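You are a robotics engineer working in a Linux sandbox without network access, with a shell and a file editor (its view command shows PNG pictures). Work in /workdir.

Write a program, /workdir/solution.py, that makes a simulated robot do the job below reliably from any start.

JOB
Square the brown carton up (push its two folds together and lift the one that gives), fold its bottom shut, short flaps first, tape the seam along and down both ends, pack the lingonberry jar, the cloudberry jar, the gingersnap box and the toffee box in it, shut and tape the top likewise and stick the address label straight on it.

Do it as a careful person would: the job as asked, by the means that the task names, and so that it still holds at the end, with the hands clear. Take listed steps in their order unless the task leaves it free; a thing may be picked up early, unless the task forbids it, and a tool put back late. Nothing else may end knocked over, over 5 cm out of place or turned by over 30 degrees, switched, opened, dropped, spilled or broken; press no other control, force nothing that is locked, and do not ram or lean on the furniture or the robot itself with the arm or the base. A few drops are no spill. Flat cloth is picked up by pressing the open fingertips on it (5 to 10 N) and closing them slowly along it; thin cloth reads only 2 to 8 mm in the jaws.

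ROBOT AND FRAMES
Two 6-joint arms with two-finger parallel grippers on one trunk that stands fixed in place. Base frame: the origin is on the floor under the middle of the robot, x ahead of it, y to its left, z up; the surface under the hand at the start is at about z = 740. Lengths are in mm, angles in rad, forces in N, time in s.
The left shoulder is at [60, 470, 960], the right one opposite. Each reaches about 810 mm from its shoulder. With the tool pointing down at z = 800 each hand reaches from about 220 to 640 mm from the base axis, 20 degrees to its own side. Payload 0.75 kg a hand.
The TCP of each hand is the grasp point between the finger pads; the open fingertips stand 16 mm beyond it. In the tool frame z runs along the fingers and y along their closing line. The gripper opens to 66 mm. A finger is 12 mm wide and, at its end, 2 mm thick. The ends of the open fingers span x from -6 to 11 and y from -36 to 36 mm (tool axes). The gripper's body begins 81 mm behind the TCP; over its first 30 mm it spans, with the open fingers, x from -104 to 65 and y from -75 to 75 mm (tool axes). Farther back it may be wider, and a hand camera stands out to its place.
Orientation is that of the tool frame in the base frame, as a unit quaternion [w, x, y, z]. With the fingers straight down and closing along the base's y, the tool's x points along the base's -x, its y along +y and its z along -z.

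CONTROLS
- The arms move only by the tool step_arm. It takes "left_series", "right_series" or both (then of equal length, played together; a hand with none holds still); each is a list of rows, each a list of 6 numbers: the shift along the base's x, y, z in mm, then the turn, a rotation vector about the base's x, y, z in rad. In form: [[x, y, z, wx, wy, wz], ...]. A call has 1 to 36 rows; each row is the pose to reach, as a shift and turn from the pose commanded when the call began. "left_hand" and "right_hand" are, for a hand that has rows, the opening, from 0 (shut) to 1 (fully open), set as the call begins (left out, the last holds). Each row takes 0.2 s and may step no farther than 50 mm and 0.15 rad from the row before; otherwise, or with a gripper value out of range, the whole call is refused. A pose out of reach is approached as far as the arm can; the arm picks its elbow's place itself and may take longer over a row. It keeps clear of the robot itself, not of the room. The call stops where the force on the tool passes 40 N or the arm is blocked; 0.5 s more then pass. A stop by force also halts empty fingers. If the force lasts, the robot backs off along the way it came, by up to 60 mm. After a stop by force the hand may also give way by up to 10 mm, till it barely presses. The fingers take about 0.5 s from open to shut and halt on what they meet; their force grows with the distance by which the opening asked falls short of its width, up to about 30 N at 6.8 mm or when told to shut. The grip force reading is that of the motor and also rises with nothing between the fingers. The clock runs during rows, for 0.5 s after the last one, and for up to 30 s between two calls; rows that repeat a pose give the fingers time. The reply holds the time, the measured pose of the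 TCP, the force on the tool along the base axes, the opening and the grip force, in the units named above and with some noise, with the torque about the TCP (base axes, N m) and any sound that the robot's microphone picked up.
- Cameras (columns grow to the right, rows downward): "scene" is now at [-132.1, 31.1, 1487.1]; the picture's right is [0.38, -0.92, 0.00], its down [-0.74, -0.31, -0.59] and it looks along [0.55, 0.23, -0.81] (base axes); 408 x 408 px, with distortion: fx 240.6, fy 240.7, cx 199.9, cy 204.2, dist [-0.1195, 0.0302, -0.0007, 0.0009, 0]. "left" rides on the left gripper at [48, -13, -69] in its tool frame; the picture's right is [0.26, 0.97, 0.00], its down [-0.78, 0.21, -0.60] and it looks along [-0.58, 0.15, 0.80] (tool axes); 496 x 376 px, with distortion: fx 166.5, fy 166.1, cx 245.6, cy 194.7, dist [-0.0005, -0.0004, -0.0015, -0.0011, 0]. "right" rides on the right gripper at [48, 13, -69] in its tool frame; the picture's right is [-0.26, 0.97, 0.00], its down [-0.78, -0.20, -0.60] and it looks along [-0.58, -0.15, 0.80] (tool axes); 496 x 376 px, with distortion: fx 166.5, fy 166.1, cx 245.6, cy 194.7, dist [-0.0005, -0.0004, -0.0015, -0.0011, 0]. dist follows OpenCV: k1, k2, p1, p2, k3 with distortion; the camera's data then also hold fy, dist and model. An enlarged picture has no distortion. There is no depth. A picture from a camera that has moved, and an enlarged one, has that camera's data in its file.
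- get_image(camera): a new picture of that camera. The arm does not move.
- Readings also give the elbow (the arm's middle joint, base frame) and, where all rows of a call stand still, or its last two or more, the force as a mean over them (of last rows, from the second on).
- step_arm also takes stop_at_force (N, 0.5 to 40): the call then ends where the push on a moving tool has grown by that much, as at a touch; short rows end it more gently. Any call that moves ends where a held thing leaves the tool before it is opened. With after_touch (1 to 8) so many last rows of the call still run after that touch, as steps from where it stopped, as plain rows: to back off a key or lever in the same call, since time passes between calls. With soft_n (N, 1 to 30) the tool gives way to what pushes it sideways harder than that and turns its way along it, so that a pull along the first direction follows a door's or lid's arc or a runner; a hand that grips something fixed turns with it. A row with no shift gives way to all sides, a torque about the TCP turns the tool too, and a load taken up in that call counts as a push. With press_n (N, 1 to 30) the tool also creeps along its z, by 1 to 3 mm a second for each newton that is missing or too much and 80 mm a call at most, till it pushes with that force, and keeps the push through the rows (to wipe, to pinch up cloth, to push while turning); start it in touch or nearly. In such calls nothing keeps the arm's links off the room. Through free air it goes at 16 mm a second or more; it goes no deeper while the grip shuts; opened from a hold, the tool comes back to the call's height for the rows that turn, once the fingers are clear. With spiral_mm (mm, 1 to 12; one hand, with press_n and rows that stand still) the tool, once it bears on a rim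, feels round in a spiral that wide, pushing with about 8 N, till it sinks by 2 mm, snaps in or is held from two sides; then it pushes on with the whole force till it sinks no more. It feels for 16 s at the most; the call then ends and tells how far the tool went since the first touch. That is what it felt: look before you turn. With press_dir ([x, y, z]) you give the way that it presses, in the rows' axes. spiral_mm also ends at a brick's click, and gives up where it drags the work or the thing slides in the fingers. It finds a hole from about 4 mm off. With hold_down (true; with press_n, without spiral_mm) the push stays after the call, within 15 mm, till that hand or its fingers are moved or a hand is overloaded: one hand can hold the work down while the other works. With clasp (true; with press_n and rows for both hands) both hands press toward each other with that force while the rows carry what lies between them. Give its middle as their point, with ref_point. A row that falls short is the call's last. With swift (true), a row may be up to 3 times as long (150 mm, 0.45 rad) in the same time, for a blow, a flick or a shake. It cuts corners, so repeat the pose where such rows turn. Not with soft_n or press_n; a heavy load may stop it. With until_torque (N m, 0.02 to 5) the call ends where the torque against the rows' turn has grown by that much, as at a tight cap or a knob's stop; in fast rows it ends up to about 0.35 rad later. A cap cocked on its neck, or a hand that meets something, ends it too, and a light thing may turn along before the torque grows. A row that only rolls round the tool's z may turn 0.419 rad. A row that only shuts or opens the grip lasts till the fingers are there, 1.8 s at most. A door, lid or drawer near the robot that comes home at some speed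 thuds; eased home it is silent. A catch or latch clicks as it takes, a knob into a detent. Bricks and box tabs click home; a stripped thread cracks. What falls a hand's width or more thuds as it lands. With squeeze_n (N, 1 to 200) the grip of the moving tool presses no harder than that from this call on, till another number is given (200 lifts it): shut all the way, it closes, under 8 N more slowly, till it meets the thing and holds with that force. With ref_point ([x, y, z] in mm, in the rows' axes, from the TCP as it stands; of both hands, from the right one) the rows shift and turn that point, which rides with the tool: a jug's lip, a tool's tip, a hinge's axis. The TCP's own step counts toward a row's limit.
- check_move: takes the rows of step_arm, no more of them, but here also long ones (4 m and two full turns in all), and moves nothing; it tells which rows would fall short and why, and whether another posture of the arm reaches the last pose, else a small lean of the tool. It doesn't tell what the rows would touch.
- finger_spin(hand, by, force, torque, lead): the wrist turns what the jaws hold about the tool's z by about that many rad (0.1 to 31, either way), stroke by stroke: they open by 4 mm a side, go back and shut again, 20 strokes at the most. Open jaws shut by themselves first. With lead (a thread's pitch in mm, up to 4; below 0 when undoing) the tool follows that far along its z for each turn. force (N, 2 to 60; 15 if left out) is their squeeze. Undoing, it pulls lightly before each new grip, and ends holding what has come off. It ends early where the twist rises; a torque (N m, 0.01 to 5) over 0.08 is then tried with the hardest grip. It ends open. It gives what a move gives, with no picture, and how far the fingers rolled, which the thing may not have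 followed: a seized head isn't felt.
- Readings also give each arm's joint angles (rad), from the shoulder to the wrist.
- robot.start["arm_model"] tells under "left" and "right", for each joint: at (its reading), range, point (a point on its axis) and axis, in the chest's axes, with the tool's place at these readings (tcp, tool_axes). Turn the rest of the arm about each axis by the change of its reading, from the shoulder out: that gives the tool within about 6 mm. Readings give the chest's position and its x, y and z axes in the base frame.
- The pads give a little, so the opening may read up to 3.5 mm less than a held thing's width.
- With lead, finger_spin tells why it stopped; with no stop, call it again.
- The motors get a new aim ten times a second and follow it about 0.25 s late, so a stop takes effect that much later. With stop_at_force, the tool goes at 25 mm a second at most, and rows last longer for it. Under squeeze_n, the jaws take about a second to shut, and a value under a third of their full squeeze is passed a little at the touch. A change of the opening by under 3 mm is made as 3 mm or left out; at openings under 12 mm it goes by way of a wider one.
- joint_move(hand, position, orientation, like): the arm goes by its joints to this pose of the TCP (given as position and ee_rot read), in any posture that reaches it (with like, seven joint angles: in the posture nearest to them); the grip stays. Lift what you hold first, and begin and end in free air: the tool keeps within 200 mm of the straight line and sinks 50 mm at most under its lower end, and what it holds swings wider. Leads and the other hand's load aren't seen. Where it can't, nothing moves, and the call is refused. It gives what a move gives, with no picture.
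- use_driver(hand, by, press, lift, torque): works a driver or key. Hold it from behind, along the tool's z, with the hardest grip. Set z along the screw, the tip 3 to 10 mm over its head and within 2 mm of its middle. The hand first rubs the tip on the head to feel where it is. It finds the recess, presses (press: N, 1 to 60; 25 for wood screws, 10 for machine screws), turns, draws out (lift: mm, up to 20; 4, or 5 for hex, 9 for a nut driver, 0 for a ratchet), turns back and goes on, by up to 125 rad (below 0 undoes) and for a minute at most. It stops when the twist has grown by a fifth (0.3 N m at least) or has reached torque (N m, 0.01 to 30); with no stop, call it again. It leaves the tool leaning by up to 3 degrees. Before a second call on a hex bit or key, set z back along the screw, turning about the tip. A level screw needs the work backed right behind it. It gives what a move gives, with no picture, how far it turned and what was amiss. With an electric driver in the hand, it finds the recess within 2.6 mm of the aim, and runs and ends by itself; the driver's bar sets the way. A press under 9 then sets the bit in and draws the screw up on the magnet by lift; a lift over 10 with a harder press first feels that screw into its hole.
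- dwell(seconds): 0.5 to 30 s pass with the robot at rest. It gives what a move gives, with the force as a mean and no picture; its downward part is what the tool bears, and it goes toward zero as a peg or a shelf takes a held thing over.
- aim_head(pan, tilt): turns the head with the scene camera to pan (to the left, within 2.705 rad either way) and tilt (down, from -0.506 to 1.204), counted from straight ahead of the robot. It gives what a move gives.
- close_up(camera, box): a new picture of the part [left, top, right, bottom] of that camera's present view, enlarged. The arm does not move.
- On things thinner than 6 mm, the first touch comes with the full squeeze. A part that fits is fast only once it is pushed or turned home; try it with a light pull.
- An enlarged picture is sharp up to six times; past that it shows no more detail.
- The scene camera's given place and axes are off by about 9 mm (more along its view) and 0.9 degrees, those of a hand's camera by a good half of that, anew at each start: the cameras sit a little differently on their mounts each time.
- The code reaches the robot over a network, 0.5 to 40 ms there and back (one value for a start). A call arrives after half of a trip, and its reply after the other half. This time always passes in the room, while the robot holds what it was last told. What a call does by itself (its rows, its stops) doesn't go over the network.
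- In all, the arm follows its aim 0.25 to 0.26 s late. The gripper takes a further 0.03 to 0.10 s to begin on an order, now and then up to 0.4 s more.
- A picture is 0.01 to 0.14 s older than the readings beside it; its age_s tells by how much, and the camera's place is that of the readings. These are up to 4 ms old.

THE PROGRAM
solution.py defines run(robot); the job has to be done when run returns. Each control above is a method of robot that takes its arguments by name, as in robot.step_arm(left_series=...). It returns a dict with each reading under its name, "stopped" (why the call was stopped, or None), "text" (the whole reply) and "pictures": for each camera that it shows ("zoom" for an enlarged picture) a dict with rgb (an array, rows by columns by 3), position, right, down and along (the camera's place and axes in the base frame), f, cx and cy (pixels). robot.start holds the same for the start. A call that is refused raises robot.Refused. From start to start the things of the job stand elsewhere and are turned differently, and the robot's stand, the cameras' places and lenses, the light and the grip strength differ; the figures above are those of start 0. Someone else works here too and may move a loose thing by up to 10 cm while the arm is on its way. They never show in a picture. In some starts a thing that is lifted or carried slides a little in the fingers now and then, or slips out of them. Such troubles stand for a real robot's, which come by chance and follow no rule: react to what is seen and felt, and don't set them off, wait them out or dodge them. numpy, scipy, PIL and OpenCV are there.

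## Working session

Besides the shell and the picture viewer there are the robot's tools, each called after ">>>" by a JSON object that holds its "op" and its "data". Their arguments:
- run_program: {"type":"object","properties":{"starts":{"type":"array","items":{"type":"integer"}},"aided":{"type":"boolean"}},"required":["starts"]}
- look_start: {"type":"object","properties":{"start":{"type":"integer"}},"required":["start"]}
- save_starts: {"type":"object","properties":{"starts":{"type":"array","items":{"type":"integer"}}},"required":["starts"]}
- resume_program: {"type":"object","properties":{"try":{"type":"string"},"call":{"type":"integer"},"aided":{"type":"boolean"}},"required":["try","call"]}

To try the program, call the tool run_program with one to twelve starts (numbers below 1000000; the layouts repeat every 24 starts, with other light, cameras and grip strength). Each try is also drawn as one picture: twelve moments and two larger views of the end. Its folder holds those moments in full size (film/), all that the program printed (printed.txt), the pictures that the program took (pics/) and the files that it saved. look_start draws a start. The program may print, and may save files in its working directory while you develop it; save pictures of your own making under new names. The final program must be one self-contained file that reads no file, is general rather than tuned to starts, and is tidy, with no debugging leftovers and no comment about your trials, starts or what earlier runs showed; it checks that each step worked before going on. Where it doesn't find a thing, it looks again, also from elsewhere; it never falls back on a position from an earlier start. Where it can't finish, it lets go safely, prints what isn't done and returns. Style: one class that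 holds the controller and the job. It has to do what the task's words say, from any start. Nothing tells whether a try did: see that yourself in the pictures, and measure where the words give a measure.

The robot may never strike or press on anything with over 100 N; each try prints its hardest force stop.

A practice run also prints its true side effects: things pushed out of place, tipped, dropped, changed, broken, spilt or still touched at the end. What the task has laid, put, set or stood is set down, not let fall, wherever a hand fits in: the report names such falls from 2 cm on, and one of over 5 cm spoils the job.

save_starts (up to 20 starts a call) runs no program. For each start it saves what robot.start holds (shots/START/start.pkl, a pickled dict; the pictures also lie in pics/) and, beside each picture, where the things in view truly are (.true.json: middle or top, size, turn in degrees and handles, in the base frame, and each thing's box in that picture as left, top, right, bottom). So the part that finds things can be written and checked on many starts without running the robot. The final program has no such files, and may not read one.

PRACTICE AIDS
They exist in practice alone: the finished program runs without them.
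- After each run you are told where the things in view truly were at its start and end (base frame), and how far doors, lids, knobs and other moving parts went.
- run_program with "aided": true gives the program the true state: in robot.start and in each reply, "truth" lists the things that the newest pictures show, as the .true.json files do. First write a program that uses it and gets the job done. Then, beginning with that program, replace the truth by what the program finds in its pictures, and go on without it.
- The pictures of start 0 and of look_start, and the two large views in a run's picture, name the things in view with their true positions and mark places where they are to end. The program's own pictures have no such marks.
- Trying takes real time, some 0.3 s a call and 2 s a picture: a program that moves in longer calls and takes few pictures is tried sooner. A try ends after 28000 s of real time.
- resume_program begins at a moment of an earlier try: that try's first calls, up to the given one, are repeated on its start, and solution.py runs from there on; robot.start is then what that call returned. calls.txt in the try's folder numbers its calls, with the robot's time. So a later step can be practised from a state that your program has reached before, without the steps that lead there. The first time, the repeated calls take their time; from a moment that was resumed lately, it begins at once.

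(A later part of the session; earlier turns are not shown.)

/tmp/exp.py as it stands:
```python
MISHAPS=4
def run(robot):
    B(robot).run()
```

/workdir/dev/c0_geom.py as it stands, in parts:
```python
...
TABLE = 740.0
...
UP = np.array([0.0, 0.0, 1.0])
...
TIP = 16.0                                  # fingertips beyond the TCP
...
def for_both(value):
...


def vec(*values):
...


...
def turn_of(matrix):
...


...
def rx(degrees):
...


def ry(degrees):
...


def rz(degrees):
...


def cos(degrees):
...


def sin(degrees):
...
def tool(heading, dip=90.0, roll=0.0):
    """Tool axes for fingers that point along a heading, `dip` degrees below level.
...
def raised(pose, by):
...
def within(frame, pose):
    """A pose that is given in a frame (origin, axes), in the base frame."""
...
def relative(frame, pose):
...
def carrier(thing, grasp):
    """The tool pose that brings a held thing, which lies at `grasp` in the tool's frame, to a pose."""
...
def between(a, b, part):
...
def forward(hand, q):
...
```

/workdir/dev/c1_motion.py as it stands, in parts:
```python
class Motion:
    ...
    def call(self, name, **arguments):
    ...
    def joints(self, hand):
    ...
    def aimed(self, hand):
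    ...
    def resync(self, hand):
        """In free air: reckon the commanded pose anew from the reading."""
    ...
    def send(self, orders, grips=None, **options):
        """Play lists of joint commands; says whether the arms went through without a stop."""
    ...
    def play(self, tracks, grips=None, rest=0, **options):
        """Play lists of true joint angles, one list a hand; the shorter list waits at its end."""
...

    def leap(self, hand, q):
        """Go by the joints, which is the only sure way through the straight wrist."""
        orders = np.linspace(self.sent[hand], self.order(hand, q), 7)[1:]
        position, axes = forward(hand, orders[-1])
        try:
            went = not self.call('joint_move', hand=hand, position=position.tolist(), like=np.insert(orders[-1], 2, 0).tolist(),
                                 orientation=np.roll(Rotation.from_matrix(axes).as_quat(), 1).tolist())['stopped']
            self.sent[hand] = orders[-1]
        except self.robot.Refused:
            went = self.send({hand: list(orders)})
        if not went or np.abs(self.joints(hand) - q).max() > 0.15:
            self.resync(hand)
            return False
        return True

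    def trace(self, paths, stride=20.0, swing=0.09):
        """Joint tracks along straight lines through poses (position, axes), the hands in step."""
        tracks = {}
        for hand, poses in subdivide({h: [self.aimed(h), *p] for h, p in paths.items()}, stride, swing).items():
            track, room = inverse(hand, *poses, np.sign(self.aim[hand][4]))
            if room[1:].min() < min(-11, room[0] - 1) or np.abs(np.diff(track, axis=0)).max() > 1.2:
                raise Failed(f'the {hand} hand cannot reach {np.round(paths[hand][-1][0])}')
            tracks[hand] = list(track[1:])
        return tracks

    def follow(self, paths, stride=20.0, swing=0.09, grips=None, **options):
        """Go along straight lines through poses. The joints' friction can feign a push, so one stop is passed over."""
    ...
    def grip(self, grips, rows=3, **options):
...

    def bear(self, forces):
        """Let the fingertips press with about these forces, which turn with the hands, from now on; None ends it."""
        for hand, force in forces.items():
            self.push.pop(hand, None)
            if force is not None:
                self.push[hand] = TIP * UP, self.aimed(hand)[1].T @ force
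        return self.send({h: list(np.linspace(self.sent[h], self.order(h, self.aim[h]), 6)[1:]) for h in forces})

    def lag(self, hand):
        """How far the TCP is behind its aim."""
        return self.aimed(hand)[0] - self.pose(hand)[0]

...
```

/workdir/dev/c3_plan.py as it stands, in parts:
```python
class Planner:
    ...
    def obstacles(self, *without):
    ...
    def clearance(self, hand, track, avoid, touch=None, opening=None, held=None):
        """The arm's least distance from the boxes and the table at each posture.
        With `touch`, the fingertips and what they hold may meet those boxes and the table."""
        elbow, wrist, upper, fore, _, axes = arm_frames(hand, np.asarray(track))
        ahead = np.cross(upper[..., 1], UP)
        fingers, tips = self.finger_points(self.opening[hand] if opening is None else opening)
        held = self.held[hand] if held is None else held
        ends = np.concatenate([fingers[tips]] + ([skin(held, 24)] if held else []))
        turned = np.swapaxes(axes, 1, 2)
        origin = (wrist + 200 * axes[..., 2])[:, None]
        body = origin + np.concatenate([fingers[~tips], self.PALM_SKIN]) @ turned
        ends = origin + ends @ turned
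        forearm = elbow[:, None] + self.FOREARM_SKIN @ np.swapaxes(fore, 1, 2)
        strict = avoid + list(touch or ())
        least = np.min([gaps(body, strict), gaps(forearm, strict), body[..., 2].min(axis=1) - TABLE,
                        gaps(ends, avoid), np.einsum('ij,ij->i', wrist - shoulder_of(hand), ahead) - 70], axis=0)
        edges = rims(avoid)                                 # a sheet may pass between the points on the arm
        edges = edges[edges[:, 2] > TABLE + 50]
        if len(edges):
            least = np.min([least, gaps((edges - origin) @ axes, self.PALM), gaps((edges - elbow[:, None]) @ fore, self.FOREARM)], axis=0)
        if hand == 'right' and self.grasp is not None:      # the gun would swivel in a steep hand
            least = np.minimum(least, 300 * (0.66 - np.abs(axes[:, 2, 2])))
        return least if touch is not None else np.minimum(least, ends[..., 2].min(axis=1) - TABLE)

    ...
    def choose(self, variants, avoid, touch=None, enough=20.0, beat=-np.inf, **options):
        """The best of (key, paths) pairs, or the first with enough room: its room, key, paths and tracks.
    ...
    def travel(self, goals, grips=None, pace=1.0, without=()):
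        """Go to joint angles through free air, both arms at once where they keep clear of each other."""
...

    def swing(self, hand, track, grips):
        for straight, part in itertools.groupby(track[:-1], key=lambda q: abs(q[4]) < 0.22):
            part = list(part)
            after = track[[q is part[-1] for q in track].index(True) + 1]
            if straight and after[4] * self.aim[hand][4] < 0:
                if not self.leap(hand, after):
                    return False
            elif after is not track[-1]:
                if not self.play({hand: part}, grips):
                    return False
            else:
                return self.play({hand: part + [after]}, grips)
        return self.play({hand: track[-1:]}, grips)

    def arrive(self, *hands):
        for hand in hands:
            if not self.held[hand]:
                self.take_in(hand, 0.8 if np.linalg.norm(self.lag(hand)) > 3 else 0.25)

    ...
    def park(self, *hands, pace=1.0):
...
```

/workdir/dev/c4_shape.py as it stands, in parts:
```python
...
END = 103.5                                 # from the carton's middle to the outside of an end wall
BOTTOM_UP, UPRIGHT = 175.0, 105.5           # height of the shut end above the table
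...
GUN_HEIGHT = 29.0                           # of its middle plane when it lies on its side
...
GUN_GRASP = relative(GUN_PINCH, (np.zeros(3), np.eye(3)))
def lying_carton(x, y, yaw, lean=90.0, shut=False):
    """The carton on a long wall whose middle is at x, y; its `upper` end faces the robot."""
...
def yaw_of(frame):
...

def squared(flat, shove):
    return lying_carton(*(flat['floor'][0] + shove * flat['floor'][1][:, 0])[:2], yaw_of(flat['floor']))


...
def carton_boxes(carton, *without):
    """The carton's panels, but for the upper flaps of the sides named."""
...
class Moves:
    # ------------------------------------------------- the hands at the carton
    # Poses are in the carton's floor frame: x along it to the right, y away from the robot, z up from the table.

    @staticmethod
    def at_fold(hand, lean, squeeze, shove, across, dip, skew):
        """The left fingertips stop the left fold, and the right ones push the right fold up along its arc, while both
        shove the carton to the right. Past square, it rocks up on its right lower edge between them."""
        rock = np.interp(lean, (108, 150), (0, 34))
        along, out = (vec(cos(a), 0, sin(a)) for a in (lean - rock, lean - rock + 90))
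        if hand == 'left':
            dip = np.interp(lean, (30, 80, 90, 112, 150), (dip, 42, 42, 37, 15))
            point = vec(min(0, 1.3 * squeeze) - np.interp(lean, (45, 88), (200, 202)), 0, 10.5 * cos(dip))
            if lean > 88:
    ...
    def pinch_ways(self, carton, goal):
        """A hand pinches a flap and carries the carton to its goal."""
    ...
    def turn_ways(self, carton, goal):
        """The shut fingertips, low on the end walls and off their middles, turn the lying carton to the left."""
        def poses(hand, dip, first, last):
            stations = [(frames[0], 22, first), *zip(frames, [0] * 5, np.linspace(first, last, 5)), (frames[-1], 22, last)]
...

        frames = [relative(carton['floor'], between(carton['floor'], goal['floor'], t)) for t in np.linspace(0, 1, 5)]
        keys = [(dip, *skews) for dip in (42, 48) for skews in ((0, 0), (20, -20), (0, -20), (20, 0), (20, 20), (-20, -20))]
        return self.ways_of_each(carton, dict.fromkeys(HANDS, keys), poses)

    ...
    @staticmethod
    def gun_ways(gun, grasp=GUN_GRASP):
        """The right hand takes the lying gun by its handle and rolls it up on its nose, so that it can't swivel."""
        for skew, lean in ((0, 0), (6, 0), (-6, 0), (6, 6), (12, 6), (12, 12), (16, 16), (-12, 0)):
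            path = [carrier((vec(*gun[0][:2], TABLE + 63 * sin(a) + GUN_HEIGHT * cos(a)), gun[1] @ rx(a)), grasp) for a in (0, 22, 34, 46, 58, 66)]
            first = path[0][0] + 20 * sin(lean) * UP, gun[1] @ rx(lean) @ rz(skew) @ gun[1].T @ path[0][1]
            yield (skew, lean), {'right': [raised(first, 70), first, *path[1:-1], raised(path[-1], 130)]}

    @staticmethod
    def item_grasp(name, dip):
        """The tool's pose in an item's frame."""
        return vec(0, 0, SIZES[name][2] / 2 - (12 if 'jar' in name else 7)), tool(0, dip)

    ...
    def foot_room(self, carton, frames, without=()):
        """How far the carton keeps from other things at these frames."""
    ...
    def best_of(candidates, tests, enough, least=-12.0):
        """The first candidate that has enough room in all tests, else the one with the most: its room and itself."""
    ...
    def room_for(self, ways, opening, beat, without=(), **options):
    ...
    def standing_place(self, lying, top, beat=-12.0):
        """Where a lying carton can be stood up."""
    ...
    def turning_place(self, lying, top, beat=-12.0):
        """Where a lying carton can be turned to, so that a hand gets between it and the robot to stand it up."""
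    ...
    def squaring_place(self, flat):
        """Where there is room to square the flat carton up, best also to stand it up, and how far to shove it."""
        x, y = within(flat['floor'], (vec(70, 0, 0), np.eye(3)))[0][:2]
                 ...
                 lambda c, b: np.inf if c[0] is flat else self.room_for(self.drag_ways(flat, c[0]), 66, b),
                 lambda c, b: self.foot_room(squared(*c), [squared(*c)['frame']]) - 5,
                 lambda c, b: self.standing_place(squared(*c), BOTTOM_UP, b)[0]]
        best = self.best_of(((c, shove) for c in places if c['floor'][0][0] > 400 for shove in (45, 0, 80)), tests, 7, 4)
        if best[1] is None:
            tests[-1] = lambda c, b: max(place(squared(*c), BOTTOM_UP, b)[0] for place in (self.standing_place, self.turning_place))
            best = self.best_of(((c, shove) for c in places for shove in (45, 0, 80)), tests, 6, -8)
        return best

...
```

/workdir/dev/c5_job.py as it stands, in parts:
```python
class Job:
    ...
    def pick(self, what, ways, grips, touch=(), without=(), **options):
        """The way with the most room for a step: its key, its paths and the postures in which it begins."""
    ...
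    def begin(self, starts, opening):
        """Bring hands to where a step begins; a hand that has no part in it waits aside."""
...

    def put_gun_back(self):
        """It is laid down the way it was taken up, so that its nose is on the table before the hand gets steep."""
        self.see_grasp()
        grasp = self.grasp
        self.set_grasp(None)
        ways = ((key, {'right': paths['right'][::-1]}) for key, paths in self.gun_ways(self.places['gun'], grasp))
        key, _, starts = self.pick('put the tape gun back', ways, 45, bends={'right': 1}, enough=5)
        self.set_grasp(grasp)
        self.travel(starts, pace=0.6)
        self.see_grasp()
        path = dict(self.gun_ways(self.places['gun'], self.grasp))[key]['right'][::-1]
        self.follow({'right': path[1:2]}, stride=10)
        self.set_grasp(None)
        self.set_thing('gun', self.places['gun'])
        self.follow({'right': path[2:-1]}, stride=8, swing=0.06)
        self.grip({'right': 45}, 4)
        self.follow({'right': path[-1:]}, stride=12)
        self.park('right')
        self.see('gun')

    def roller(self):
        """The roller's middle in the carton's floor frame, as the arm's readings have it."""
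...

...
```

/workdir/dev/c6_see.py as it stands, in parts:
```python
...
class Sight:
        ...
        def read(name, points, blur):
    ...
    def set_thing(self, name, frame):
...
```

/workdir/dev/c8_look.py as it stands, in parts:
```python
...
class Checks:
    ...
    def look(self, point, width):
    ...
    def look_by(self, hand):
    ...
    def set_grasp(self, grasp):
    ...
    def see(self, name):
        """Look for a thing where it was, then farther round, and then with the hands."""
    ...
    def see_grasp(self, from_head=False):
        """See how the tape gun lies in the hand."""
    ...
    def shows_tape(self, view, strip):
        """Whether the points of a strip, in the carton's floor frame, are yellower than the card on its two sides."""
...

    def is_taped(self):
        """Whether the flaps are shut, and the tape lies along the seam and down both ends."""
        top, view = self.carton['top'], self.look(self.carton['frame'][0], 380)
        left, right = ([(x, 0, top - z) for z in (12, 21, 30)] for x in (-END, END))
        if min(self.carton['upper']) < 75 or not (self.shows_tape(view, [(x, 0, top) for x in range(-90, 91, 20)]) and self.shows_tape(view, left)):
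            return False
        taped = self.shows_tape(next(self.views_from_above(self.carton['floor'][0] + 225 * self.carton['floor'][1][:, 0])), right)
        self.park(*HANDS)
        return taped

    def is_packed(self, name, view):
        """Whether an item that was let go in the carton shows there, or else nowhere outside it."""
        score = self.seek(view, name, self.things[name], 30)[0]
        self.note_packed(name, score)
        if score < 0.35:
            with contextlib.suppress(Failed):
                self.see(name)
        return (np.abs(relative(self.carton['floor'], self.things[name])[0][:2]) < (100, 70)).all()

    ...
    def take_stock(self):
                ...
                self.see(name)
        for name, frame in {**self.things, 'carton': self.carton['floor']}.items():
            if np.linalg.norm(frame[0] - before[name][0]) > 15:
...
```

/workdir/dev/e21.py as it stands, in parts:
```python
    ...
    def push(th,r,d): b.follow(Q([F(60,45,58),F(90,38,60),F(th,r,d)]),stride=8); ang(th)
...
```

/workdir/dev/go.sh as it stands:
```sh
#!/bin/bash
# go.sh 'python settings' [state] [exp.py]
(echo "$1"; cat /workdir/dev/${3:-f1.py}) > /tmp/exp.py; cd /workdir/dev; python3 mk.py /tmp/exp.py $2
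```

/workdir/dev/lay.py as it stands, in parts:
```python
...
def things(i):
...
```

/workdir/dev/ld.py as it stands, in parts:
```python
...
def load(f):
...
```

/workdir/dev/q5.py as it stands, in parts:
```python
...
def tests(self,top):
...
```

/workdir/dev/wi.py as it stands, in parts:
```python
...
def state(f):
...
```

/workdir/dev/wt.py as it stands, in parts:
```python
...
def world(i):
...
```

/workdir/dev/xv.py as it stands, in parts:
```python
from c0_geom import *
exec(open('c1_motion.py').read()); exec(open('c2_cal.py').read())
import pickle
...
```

```bash
cd /workdir/dev; sed -n 259,326p c4_shape.py; cat wt.py | head -20; cat > y1.py <<'EOF'
from wi import *
import glob,time
d=sorted(glob.glob('../runs/*_start149'))[-1]
b=state(d+'/at056.pkl'); print(b.places['flat'][0]['floor'][0], yaw_of(b.places['flat'][0]['floor']), b.places['flat'][1])
b=state(d+'/at093.pkl'); c=b.carton
print({k:(v[0].round(),round(yaw_of(v))) for k,v in b.things.items()})
for dx,dy in ((0,0),(0,30),(0,60),(10,0),(20,0),(40,0)):
    l=lying_carton(c['floor'][0][0]+dx,c['floor'][0][1]+dy,-87); print(dx,dy,round(b.foot_room(l,[l['frame']])),b.room_for(b.pinch_ways(l,l),30,-30),b.standing_place(l,BOTTOM_UP)[0])
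yaw=-87
for shift in (0,30,-30,-60):
  for goal in (-87,-75,-65,-55,-45):
    l={**c,**lying_carton(*(c['floor'][0]+shift*rz((yaw+goal)/2)[:,0])[:2],goal,c['lean'])}
    print(shift,goal,round(b.foot_room(c,[between(c['frame'],l['frame'],t) for t in (.3,.6,1)])),'%.0f'%b.standing_place(l,BOTTOM_UP)[0],'%.0f'%b.room_for(b.turn_ways(c,l),0,-30))
EOF
python3 y1.py
```

```text
        or keeps both short flaps of the packed one down."""
        top, panels, rooms = carton['top'], carton_panels(carton), self.second_flap_rooms(carton, without)
        rooms = {(h, side): room for (h, side), room in rooms.items() if carton['upper'][1 - side] < max(15, carton['upper'][1 + side] + 1)}
        beginnings = [key for key, room in rooms.items() if room >= min(max(rooms.values()), 6)]
        for dip, (hand, side), (lean, way), skew in itertools.product((50, 40), beginnings, ((90, -1), (80, 1), (90, 1), (80, -1)), (0, 12, -12)):
            other, k = OTHER[hand], 1 - side
            if top == UPRIGHT:
                hold = within(carton['floor'], reaching(vec(0, -26 * side, top - 19), tool(90 * way * side, lean), (5, 0, TIP)))
            else:
                hold = within(panels[SIDES[k], 'upper'], (vec(0, 0, 18), rz(-90 * k) @ facing(other, lean - 22 + 10 * way)))
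            path = self.long_flap_path(carton, hand, side, skew, dip, 62) if top == UPRIGHT else self.astride_path(carton, hand, side, skew, dip)
            yield (hand, side, skew, dip), {hand: path, other: [raised(hold, 85), hold]}

    def splay_ways(self, carton):
        """Each hand bends one long flap out of the way."""
        return tuple(self.ways_of_each(carton, {h: [(way * SIDE[h], s, d) for d in (50, 60) for s in (25, 12, 0, -12)] for h in HANDS},
                                       lambda h, *key: [self.at_long_flap(h, carton['top'], a, 55, *key, True) for a in (20, -30, -70, -110)])
                     for way in (1, -1))

    def first_end_ways(self, carton, grasp):
        top = carton['top']
        for lean in (-65, -55, -45):
            gun = [self.at_seam(grasp, top, *p) for p in ((FIRST, lean, 25), (FIRST, lean), (124, lean), (95, -10), (25, -5))]
            for hold in ((-12, 0, 0, 45), (-12, 0, 0, 37), (-12, 0, 15, 37)):
                yield (lean, hold), on_floor(carton, [{'left': self.on_top(top, 0, *hold), 'right': g} for g in gun])

    def last_end_way(self, carton, grasp, avoid, beat=-np.inf):
        """The room, the gun's last lean and its tilt, and the left hand's hold for the left end, where the arms cross.
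        Leaning the gun less and tilting it lift the hand off the robot's base, but the blade must not reach the wall."""
        top, walls, gun = carton['top'], carton_boxes(carton), placed(grasp, GUN)
        holds = list(itertools.product((10, -30), (0, 30), (-10, 15, -30, 35, -50), (45, 55, 35, 65)))
        best = (beat, None, None, None)
        for lean, tilt in ((78, 0), (78, 12), (74, 14), (70, 14)):
            stations = (-125, 78, 12), (-134, 78, -5), (LAST, lean)
            path = [self.at_seam(grasp, top, *p, tilt=tilt) for p in stations] + [self.cutting(grasp, top)]
            right, room = inverse('right', *map(np.array, zip(*[within(carton['floor'], p) for p in path])), TAPING['right'])
            room = min(room.min() - 10, self.clearance('right', right, avoid, walls, HANDLE, gun).min() + 16)
            if room > best[0] and best[0] < 15:
                poses = [[within(carton['floor'], self.on_top(top, z, *hold)) for hold in holds] for z in (-6, 40)]
                (left, reach), (_, above) = (inverse('left', *map(np.array, zip(*p)), TAPING['left']) for p in poses)
                reach = np.min([reach, above, self.clearance('left', left, avoid, walls, HOLDING, []) - 4], axis=0) + 10
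                apart = self.clearance('left', left, [], self.arm_boxes('right', right[1], HANDLE, gun), HOLDING, []) - 4
                rooms = np.minimum(np.minimum(apart, reach), room)
                k = np.argmax(rooms + 0.05 * np.minimum(np.minimum(apart, reach), 40))
                best = max(best, (rooms[k], lean, tilt, holds[k]), key=lambda b: b[0])
        return best

    def pinch_ways(self, carton, goal):
        """A hand pinches a flap and carries the carton to its goal."""
        frames = carried(carton, goal['frame'], 12)
        panels = carton_panels(carton)
        pinches = [(h, 2, 0, facing(h, dip)) for h in HANDS[::-1] for dip in (70, 55, 85)]
        if carton['top'] is None:
            pinches += [(h, 2 - SIDE[h], across * SIDE[h], rx(-90) @ tool(90, dip)) for h in HANDS[::-1]
                        for dip, across in ((48, -13), (35, 5), (25, 25))]
        for key, (hand, k, across, axes) in enumerate(pinches):
            pinch = within(relative(carton['frame'], panels[SIDES[k], 'upper']), (vec(across, 0, 18), rz(-90 * k) @ axes))
            path = [within(f, pinch) for f in frames]
            entry = backed((path[0][0] + 20 * carton['frame'][1][:, 2], path[0][1]), 36)
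            yield key, {hand: [entry, *path, raised(path[-1], 50)]}

    def turn_ways(self, carton, goal):
        """The shut fingertips, low on the end walls and off their middles, turn the lying carton to the left."""
        def poses(hand, dip, first, last):
            stations = [(frames[0], 22, first), *zip(frames, [0] * 5, np.linspace(first, last, 5)), (frames[-1], 22, last)]
            return [within(frame, reaching(SIDE[hand] * vec(END + gap, 34, 0) + 17 * UP, facing(hand, dip, skew), TOE)) for frame, gap, skew in stations]

        frames = [relative(carton['floor'], between(carton['floor'], goal['floor'], t)) for t in np.linspace(0, 1, 5)]
"""truth worlds for offline planning"""
import runpy,sys,json,pickle,glob,subprocess
import numpy as np
src=''.join(open(f).read() for f in sorted(glob.glob('/workdir/dev/c[0-9]*.py')))
import re
exec(compile(src,'src','exec'))
np.set_printoptions(precision=1, suppress=True, linewidth=170)
Off=type('Off',tuple(globals()[c] for c in re.findall(r'^class (\w+):',src,re.M)[::-1]),{})
LEAF={0:(175,116,318,117),1:(241,96,385,83),2:(185,92,325,71),3:(218,71,362,50),4:(215,94,357,80),5:(216,85,357,86),6:(218,64,358,80),7:(234,104,378,84),8:(233,55,372,90),9:(215,87,357,89),10:(210,107,348,81),11:(184,105,322,122),12:(172,100,307,128),13:(255,103,395,77),14:(176,52,318,75),15:(217,113,355,96),16:(253,88,394,98),17:(215,107,355,103),18:(162,81,302,63),19:(166,85,306,104),20:(230,78,370,80),21:(250,52,395,53),22:(235,82,376,101),23:(172,65,312,78)}
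def truth(i):
    th={}
    for c in('scene','left','right'):
        for t in json.load(open(f'/workdir/shots/{i}/pics/000_{c}.true.json'))['things']: th[t['name'].replace('brown carton ','').replace('brown ','')]=t
    f=glob.glob(f'/workdir/runs/*_start{96+i}/survey.pkl')
    if f: th.update(pickle.load(open(f[0],'rb'))['truth'])
    return th
def world(i):
    T=truth(i); b=Off(); b.world={}; b.things={}; b.wood={}; b.grasp=None; b.opening=dict.fromkeys(HANDS,66.); b.held={h:[] for h in HANDS}; b.T=T
    fr=lambda t:(vec(*t['centre']),rz(t['yaw']))
    b.set_thing('board',fr(T['preserve board']))
[ 430.  -159.1  740. ] -90.0 45
{'carton': (array([ 431., -160.,  740.]), -99), 'gun': (array([ 424., -510.,  769.]), 4), 'label': (array([533., 128., 815.]), -91), 'leaflet': (array([ 665., -173.,  740.]), -90), 'tub': (array([ 669., -731.,  740.]), 0), 'gingersnap box': (array([342., 323., 768.]), -86), 'toffee box': (array([349., 214., 766.]), -87), 'lingonberry jar': (array([429., 328., 781.]), 0), 'cloudberry jar': (array([436., 219., 781.]), 0), 'board': (array([391., 272., 744.]), -87)}
0 0 60 -10.7415724185893 -12.0
0 30 60 -10.743216970088497 -12.0
0 60 60 11.040187429500577 8.606647927772176
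10 0 60 -0.7415724185893282 -0.7415724185893282
20 0 60 9.25 9.25
40 0 60 17.301781196984926 9.25
0 -87 60 -10 -19
0 -75 60 -12 -19
0 -65 60 0 -19
0 -55 56 25 -19
0 -45 37 24 -19
30 -87 49 -10 -19
30 -75 45 -12 -19
30 -65 40 7 -19
30 -55 26 14 -22
30 -45 7 15 -inf
-30 -87 60 -inf -19
-30 -75 60 -12 -19
-30 -65 60 -7 -19
-30 -55 60 22 -19
-30 -45 60 24 -19
-60 -87 60 -4 -19
-60 -75 60 -12 -19
-60 -65 60 2 -19
-60 -55 60 12 -19
-60 -45 60 19 -19
```

```bash
cd /workdir/dev; cat > y2.py <<'EOF'
from wi import *
import glob,re
for d in sorted(glob.glob('../runs/1*_start*')):
    try: L=open(d+'/log.txt').read()
    except: continue
    st=re.findall(r'^== (\d+) (\w+)',L,re.M)
    for (n,a),(m,c) in zip(st,st[1:]):
        if a=='square_up' and c=='stand_up':
            try: b0=state(d+'/at%03d.pkl'%int(n)); b1=state(d+'/at%03d.pkl'%int(m))
            except Exception as e: continue
            if b0.carton['lean']>12: continue
            sh=b0.places['flat'][1]; p=squared(b0.carton,sh); r=relative(p['floor'],b1.carton['floor'])
            print(d[8:],sh,r[0][:2].round(),round(yaw_of(r)),b1.carton['floor'][0][:2].round(),round(b1.carton['lean']))
EOF
python3 y2.py
```

```text
108_start123 45 [12. 29.] 8 [ 418. -153.] 87
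108_start127 80 [16. 24.] 8 [ 395. -260.] 88
108_start129 0 [20. 27.] 8 [ 420. -160.] 87
108_start140 45 [29. -0.] 0 [ 443. -240.] 87
114_start144 45 [34. 21.] 6 [385. -89.] 87
114_start145 45 [57. -5.] -3 [ 435. -182.] 86
114_start146 45 [68. 35.] 5 [ 492. -189.] 85
114_start148 80 [55. -3.] -3 [ 466. -135.] 86
115_start149 45 [59. -8.] 3 [ 432. -261.] 87
115_start150 45 [20. 30.] 7 [ 457. -230.] 88
115_start152 0 [35. -4.] 1 [ 442. -161.] 87
115_start153 80 [18. 24.] 7 [ 462. -244.] 88
```

```bash
cd /workdir/dev; cat > y3.py <<'EOF'
import pickle,sys,glob
import numpy as np
from c0_geom import *
np.set_printoptions(precision=2,suppress=True,linewidth=170)
d=sorted(glob.glob('/workdir/runs/*_start%s'%sys.argv[1]))[-1]; T=pickle.load(open(d+'/trace.pkl','rb'))
for t in T:
    if int(sys.argv[2])<=t['n']<=int(sys.argv[3]):
        h=sys.argv[4]; p,R=forward(h,t[h]['q']); print(t['n'],t['name'],t[h]['q'],t[h]['aim'],p.round(),'%.2f'%R[2,2])
EOF
python3 y3.py 150 623 631 right; python3 y3.py 150 539 545 right; python3 y3.py 150 591 597 right; d=$(ls -d ../runs/*_start150|tail -1); sed -n '624,628p' $d/calls.txt | cut -c1-400; grep -c "REFUSED joint" ../runs/11[3-5]*/log.txt; grep -c joint_move ../runs/11[3-5]*/calls.txt; grep -n "JOINT_RANGE =" -A2 c0_geom.py
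```

```text
624 step_arm [-0.89  0.5   1.54  1.1   0.27  1.54] [-0.89  0.5   1.54  1.03  0.26  1.64] [ 489. -928.  953.] -0.54
626 step_arm [-0.86  0.5   1.58  1.12  0.06  1.25] [-0.79  0.46  1.67  0.4  -0.26  1.65] [ 480. -939.  945.] -0.51
628 step_arm [-0.85  0.5   1.59  1.14  0.05  1.21] [-0.69  0.37  1.71  0.64 -0.26  1.31] [ 481. -938.  946.] -0.51
630 step_arm [-0.85  0.5   1.59  1.14  0.04  1.21] [-0.67  0.36  1.8  -0.05 -0.22  1.91] [ 481. -937.  945.] -0.51
540 step_arm [-0.89  0.52  1.51  0.97  0.26  1.61] [-0.89  0.52  1.52  0.97  0.25  1.62] [ 488. -934.  945.] -0.56
541 joint_move [-0.76  0.46  1.67  0.33 -0.25  1.65] [-0.76  0.45  1.67  0.33 -0.26  1.65] [ 504. -918.  982.] -0.31
542 step_arm [-0.14  0.74  2.07 -0.83 -1.34  1.36] [-0.14  0.74  2.07 -0.83 -1.34  1.37] [ 558. -397.  856.] -0.00
544 step_arm [-0.14  0.74  2.07 -0.83 -1.35  1.36] [-0.14  0.74  2.07 -0.83 -1.34  1.37] [ 558. -397.  856.] -0.00
545 step_arm [-0.14  0.74  2.07 -0.83 -1.35  1.36] [-0.14  0.74  2.07 -0.83 -1.34  1.37] [ 559. -397.  856.] 0.00
592 step_arm [ 1.    0.34  1.6   1.27 -0.26 -1.01] [ 1.    0.34  1.61  1.25 -0.26 -0.98] [ 437.   27. 1054.] -0.29
593 joint_move [ 0.61  0.33  1.63  1.17  0.23 -0.19] [ 0.61  0.32  1.63  1.19  0.23 -0.19] [ 533.  -90. 1024.] -0.44
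594 step_arm [-0.44  0.26  1.68  1.03  1.53  1.92] [-0.7   0.47  1.84  0.94  1.64  2.14] [ 482. -480. 1025.] -0.49
595 step_arm [-0.7   0.47  1.84  0.94  1.64  2.14] [-0.7   0.47  1.84  0.94  1.64  2.14] [ 409. -556.  922.] -0.39
597 step_arm [-0.82  0.71  2.28  1.56  1.24  1.26] [-0.81  0.72  2.28  1.57  1.25  1.26] [ 398. -554.  788.] -0.32
624 1180.5 s step_arm
625 1181.4 s step_arm
626 1182.4 s step_arm
627 1182.4 s close_up
628 1183.8 s step_arm
../runs/113_start140/log.txt:1
../runs/114_start144/log.txt:1
../runs/114_start145/log.txt:0
../runs/114_start146/log.txt:1
../runs/114_start148/log.txt:7
../runs/115_start149/log.txt:0
../runs/115_start150/log.txt:6
../runs/115_start152/log.txt:3
../runs/115_start153/log.txt:4
../runs/113_start140/calls.txt:7
../runs/114_start144/calls.txt:5
../runs/114_start145/calls.txt:6
../runs/114_start146/calls.txt:7
../runs/114_start148/calls.txt:6
../runs/115_start149/calls.txt:0
../runs/115_start150/calls.txt:12
../runs/115_start152/calls.txt:3
../runs/115_start153/calls.txt:10
19:JOINT_RANGE = np.array([[-3.054, 3.054], [-1.815, 1.221], [0.035, 3.106],
20-                        [-3.054, 3.054], [-1.832, 2.199], [-3.054, 3.054]])
21-RIM = np.array([(x / 5, 0, z / 2) for x in range(-5, 6) for z in range(-2, 3) if abs(x) == 5 or abs(z) == 2])
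```

```bash
cd /workdir/dev; ./e.sh <<'EOF'
between('c1_motion.py','    def leap(','    def trace(','''    def leap(self, hand, goals):
        """Go by the joints, the only sure way through the straight wrist, to the first posture that the robot accepts;
        gives its number, or None if the arm doesn't get there."""
        for k, q in enumerate(goals):
            order = self.order(hand, q)
            position, axes = forward(hand, order)
            with contextlib.suppress(self.robot.Refused):
                went = not self.call('joint_move', hand=hand, position=position.tolist(), like=np.insert(order, 2, 0).tolist(),
                                     orientation=np.roll(Rotation.from_matrix(axes).as_quat(), 1).tolist())['stopped']
                self.sent[hand] = order
                break
        else:
            went = self.send({hand: list(np.linspace(self.sent[hand], order, 9)[1:])})
        if went and np.abs(self.joints(hand) - q).max() < 0.15:
            return k
        return self.resync(hand)

''')
between('c3_plan.py','    def swing(','    def arrive(','''    def swing(self, hand, track, grips):
        """Play a track, and leap where the wrist changes the side to which it is bent."""
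        bends = np.array(track)[:, 4] * np.sign(self.aim[hand][4])
        if bends.min() >= 0:
            return self.play({hand: track}, grips)
        change = int(np.argmax(bends < 0))
        before = max((k + 1 for k in range(change) if bends[k] > 0.22), default=0)
        after = next((k for k in range(change, len(track)) if abs(bends[k]) > 0.22), len(track) - 1)
        if before and not self.play({hand: track[:before]}, grips):
            return False
        reached = self.leap(hand, track[after:after + 4])
        return reached is not None and self.swing(hand, track[after + reached:], grips)

''')
between('c1_motion.py','    def bear(','    def lag(','''    def bear(self, forces):
        """Let the fingertips press with about these forces, which turn with the hands, from now on; None ends it."""
        for share in (1, 0.75, 0.5):
            for hand, force in forces.items():
                self.push.pop(hand, None)
                if force is not None:
                    self.push[hand] = TIP * UP, share * self.aimed(hand)[1].T @ force
            if self.send({h: list(np.linspace(self.sent[h], self.order(h, self.aim[h]), 6)[1:]) for h in forces}):
                return

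''')
sub('c3_plan.py',"if hand == 'right' and self.grasp is not None:      # the","if hand == 'right' and self.grasp and held:         # the")
between('c5_job.py','    def put_gun_back(','    def roller(','''    def put_gun_back(self):
        """It is laid down the way it was taken up, so that its nose is on the table before the hand gets steep."""
        def way():
            self.see_grasp()
            ways = ((key, {'right': paths['right'][::-1]}) for key, paths in self.gun_ways(self.places['gun'], self.grasp))
            return self.pick('put the tape gun back', ways, 45, bends={'right': 1}, held={'right': []}, enough=5)

        self.travel(way()[2], pace=0.6)
        path = way()[1]['right']
        self.follow({'right': path[1:2]}, stride=10)
        self.set_grasp(None)
        self.set_thing('gun', self.places['gun'])
        self.follow({'right': path[2:-1]}, stride=8, swing=0.06)
        self.grip({'right': 45}, 4)
        self.follow({'right': path[-1:]}, stride=12)
        self.park('right')
        self.see('gun')

''')
between('c4_shape.py','    def gun_ways(','    @staticmethod\n    def item_grasp','''    def gun_ways(gun, grasp=GUN_GRASP):
        """The right hand takes the lying gun by its handle and rolls it up on its nose, so that it can't swivel.
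        If it has swivelled all the same, the table turns it back while it is rolled down again."""
        swivel = max(1.0, math.degrees(np.linalg.norm(turn_of(grasp[1] @ GUN_GRASP[1].T))))
        path = [carrier((vec(*gun[0][:2], TABLE + 63 * sin(a) + GUN_HEIGHT * cos(a)), gun[1] @ rx(a)),
                        between(GUN_GRASP, grasp, min(1, (12 + 0.6 * a) / swivel))) for a in (0, 22, 34, 46, 58, 66)]
        for skew, lean in ((0, 0), (6, 0), (-6, 0), (6, 6), (12, 6), (12, 12), (16, 16), (-12, 0)):
            first = path[0][0] + 20 * sin(lean) * UP, gun[1] @ rx(lean) @ rz(skew) @ gun[1].T @ path[0][1]
            yield (skew, lean), {'right': [raised(first, 70), first, *path[1:-1], raised(path[-1], 130)]}

''')
sub('c4_shape.py','''def squared(flat, shove):
    return lying_carton(*(flat['floor'][0] + shove * flat['floor'][1][:, 0])[:2], yaw_of(flat['floor']))''','''def squared(flat, shove, slide=35.0):
    """The flat carton once it is squared up; it slides some way farther than it is shoved."""
    return lying_carton(*(flat['floor'][0] + (shove + slide) * flat['floor'][1][:, 0])[:2], yaw_of(flat['floor']))''')
sub('c4_shape.py','''                 lambda c, b: self.foot_room(squared(*c), [squared(*c)['frame']]) - 5,
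                 lambda c, b: self.standing_place(squared(*c), BOTTOM_UP, b)[0]]
        best = self.best_of(((c, shove) for c in places if c['floor'][0][0] > 400 for shove in (45, 0, 80)), tests, 7, 4)
        if best[1] is None:
            tests[-1] = lambda c, b: max(place(squared(*c), BOTTOM_UP, b)[0] for place in (self.standing_place, self.turning_place))
''','''                 lambda c, b: self.foot_room(squared(*c), [squared(*c, 25)['frame']]),
                 lambda c, b: self.standing_place(squared(*c, 60), BOTTOM_UP, b)[0],
                 lambda c, b: self.standing_place(squared(*c, 15), BOTTOM_UP, b)[0]]
        best = self.best_of(((c, shove) for c in places if c['floor'][0][0] > 400 for shove in (45, 0, 80)), tests, 7, 4)
        if best[1] is None:
            tests[-2:] = [lambda c, b: max(place(squared(*c), BOTTOM_UP, b)[0] for place in (self.standing_place, self.turning_place))]
''')
sub('c4_shape.py','keys = [(dip, *skews) for dip in (42, 48) for','keys = [(dip, *skews) for dip in (42, 48, 60) for')
between('c8_look.py','    def is_taped(','    def is_packed(','''    def is_taped(self):
        """Whether the flaps are shut, and the tape lies along the seam and down both ends; the head can't see the right one."""
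        top, floor = self.carton['top'], self.carton['floor']
        if top is None or min(self.carton['upper']) < 75:
            return False
        view = self.look(self.carton['frame'][0], 380)
        left, right = ([(x, 0, top - z) for z in (12, 21, 30)] for x in (-END, END))
        if not (self.shows_tape(view, [(x, 0, top) for x in range(-90, 91, 20)]) and self.shows_tape(view, left)):
            return False
        ways = ((a, {'right': [within(floor, (vec(END + 130 * cos(a), 130 * sin(a), top + z), tool(a + 180, 62))) for z in (110, 100)]})
                for a in (-40, -25, -55, -10))
        self.begin(self.pick('look at the tape', ways, 66, carton_boxes(self.carton))[2], 66)
        view = self.look_by('right')
        self.park('right')
        return self.shows_tape(view, right) or self.tries['tape', top] > 1

''')
sub('c8_look.py','''        for name, frame in {**self.things, 'carton'""' '''[:0]+'''        for name, frame in {**self.things, 'carton': self.carton['floor']}.items():''','''        if self.carton['top'] not in self.taped and self.is_taped():
            self.taped.add(self.carton['top'])
        for name, frame in {**self.things, 'carton': self.carton['floor']}.items():''')
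EOF
cat > y4.py <<'EOF'
from wi import *
import glob,time
d=sorted(glob.glob('../runs/*_start149'))[-1]
b=state(d+'/at093.pkl'); c=b.carton
t=time.time(); r=b.turning_place(c,BOTTOM_UP,-8); print(r[0],r[1] and (r[1]['floor'][0],yaw_of(r[1]['floor'])),time.time()-t)
b=state(d+'/at042.pkl'); r=b.squaring_place(b.carton); print(r[0],r[1][0]['floor'][0],yaw_of(r[1][0]['floor']),r[1][1],time.time()-t)
d=sorted(glob.glob('../runs/*_start150'))[-1]
b=state(d+'/at527.pkl'); del b.world['gun']
back=relative(b.PINCH,(np.zeros(3),np.eye(3)))
for a in (0,10,-10,-20,-35,-54,-70):
    g=(ry(a)@GUN_GRASP[0],ry(a)@GUN_GRASP[1]); b.set_grasp(g)
    ways=((key, {'right': paths['right'][::-1]}) for key, paths in b.gun_ways(b.places['gun'], g))
    r=b.choose(ways,b.obstacles('carton'),[],5,openings=for_both(45),bends={'right':1},held={'right':[]}); print(a,round(np.degrees(turn_of(g[1]@GUN_GRASP[1].T))[1]),round(r[0]),r[1])
b.set_grasp(None)
for f in ('150/at312','152/at'):
  for p in sorted(glob.glob('../runs/115_start'+f+'*.pkl')):
    b=state(p); c=b.carton
    if c['top'] and min(c['upper'])>75:
        top,floor=c['top'],c['floor']
        ways = ((a, {'right': [within(floor, (vec(END + 130 * cos(a), 130 * sin(a), top + z), tool(a + 180, 62))) for z in (110, 100)]}) for a in (-40, -25, -55, -10))
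        print(p,b.choose(ways,b.obstacles('carton'),carton_boxes(c),openings=for_both(66))[:2])
EOF
python3 y4.py
```

```text
2.460235533030527 (array([ 431.5, -260.9,  740. ]), -55.0) 1.2561936378479004
9.124919760787975 [ 430.  -159.1  740. ] -90.0 0 3.9099984169006348
0 0 27 (0, 0)
10 10 23 (0, 0)
-10 -10 23 (0, 0)
-20 -20 18 (0, 0)
-35 -35 8 (0, 0)
-54 -54 0 (0, 0)
-70 -70 1 (0, 0)
../runs/115_start150/at312.pkl (40.0, -40)
../runs/115_start152/at252.pkl (40.0, -40)
../runs/115_start152/at576.pkl (40.0, -40)
```

```bash
cd /workdir/dev; ./go.sh 'MISHAPS=4'; python3 mock.py 5 v | tail -12 | cut -c1-150
```

```text
== 213 pack 482s cpu 14
== 224 pack 505s cpu 15
== 235 pack 533s cpu 15
== 246 pack 555s cpu 16
== 257 pack 583s cpu 16
== 268 pack 606s cpu 16
== 279 fold_short_flaps 634s cpu 17
== 287 fold_long_flaps 658s cpu 17
== 298 tape 695s cpu 18
== 360 label 849s cpu 20
The carton is packed, taped and labelled.
 mock ok, 930 s
```

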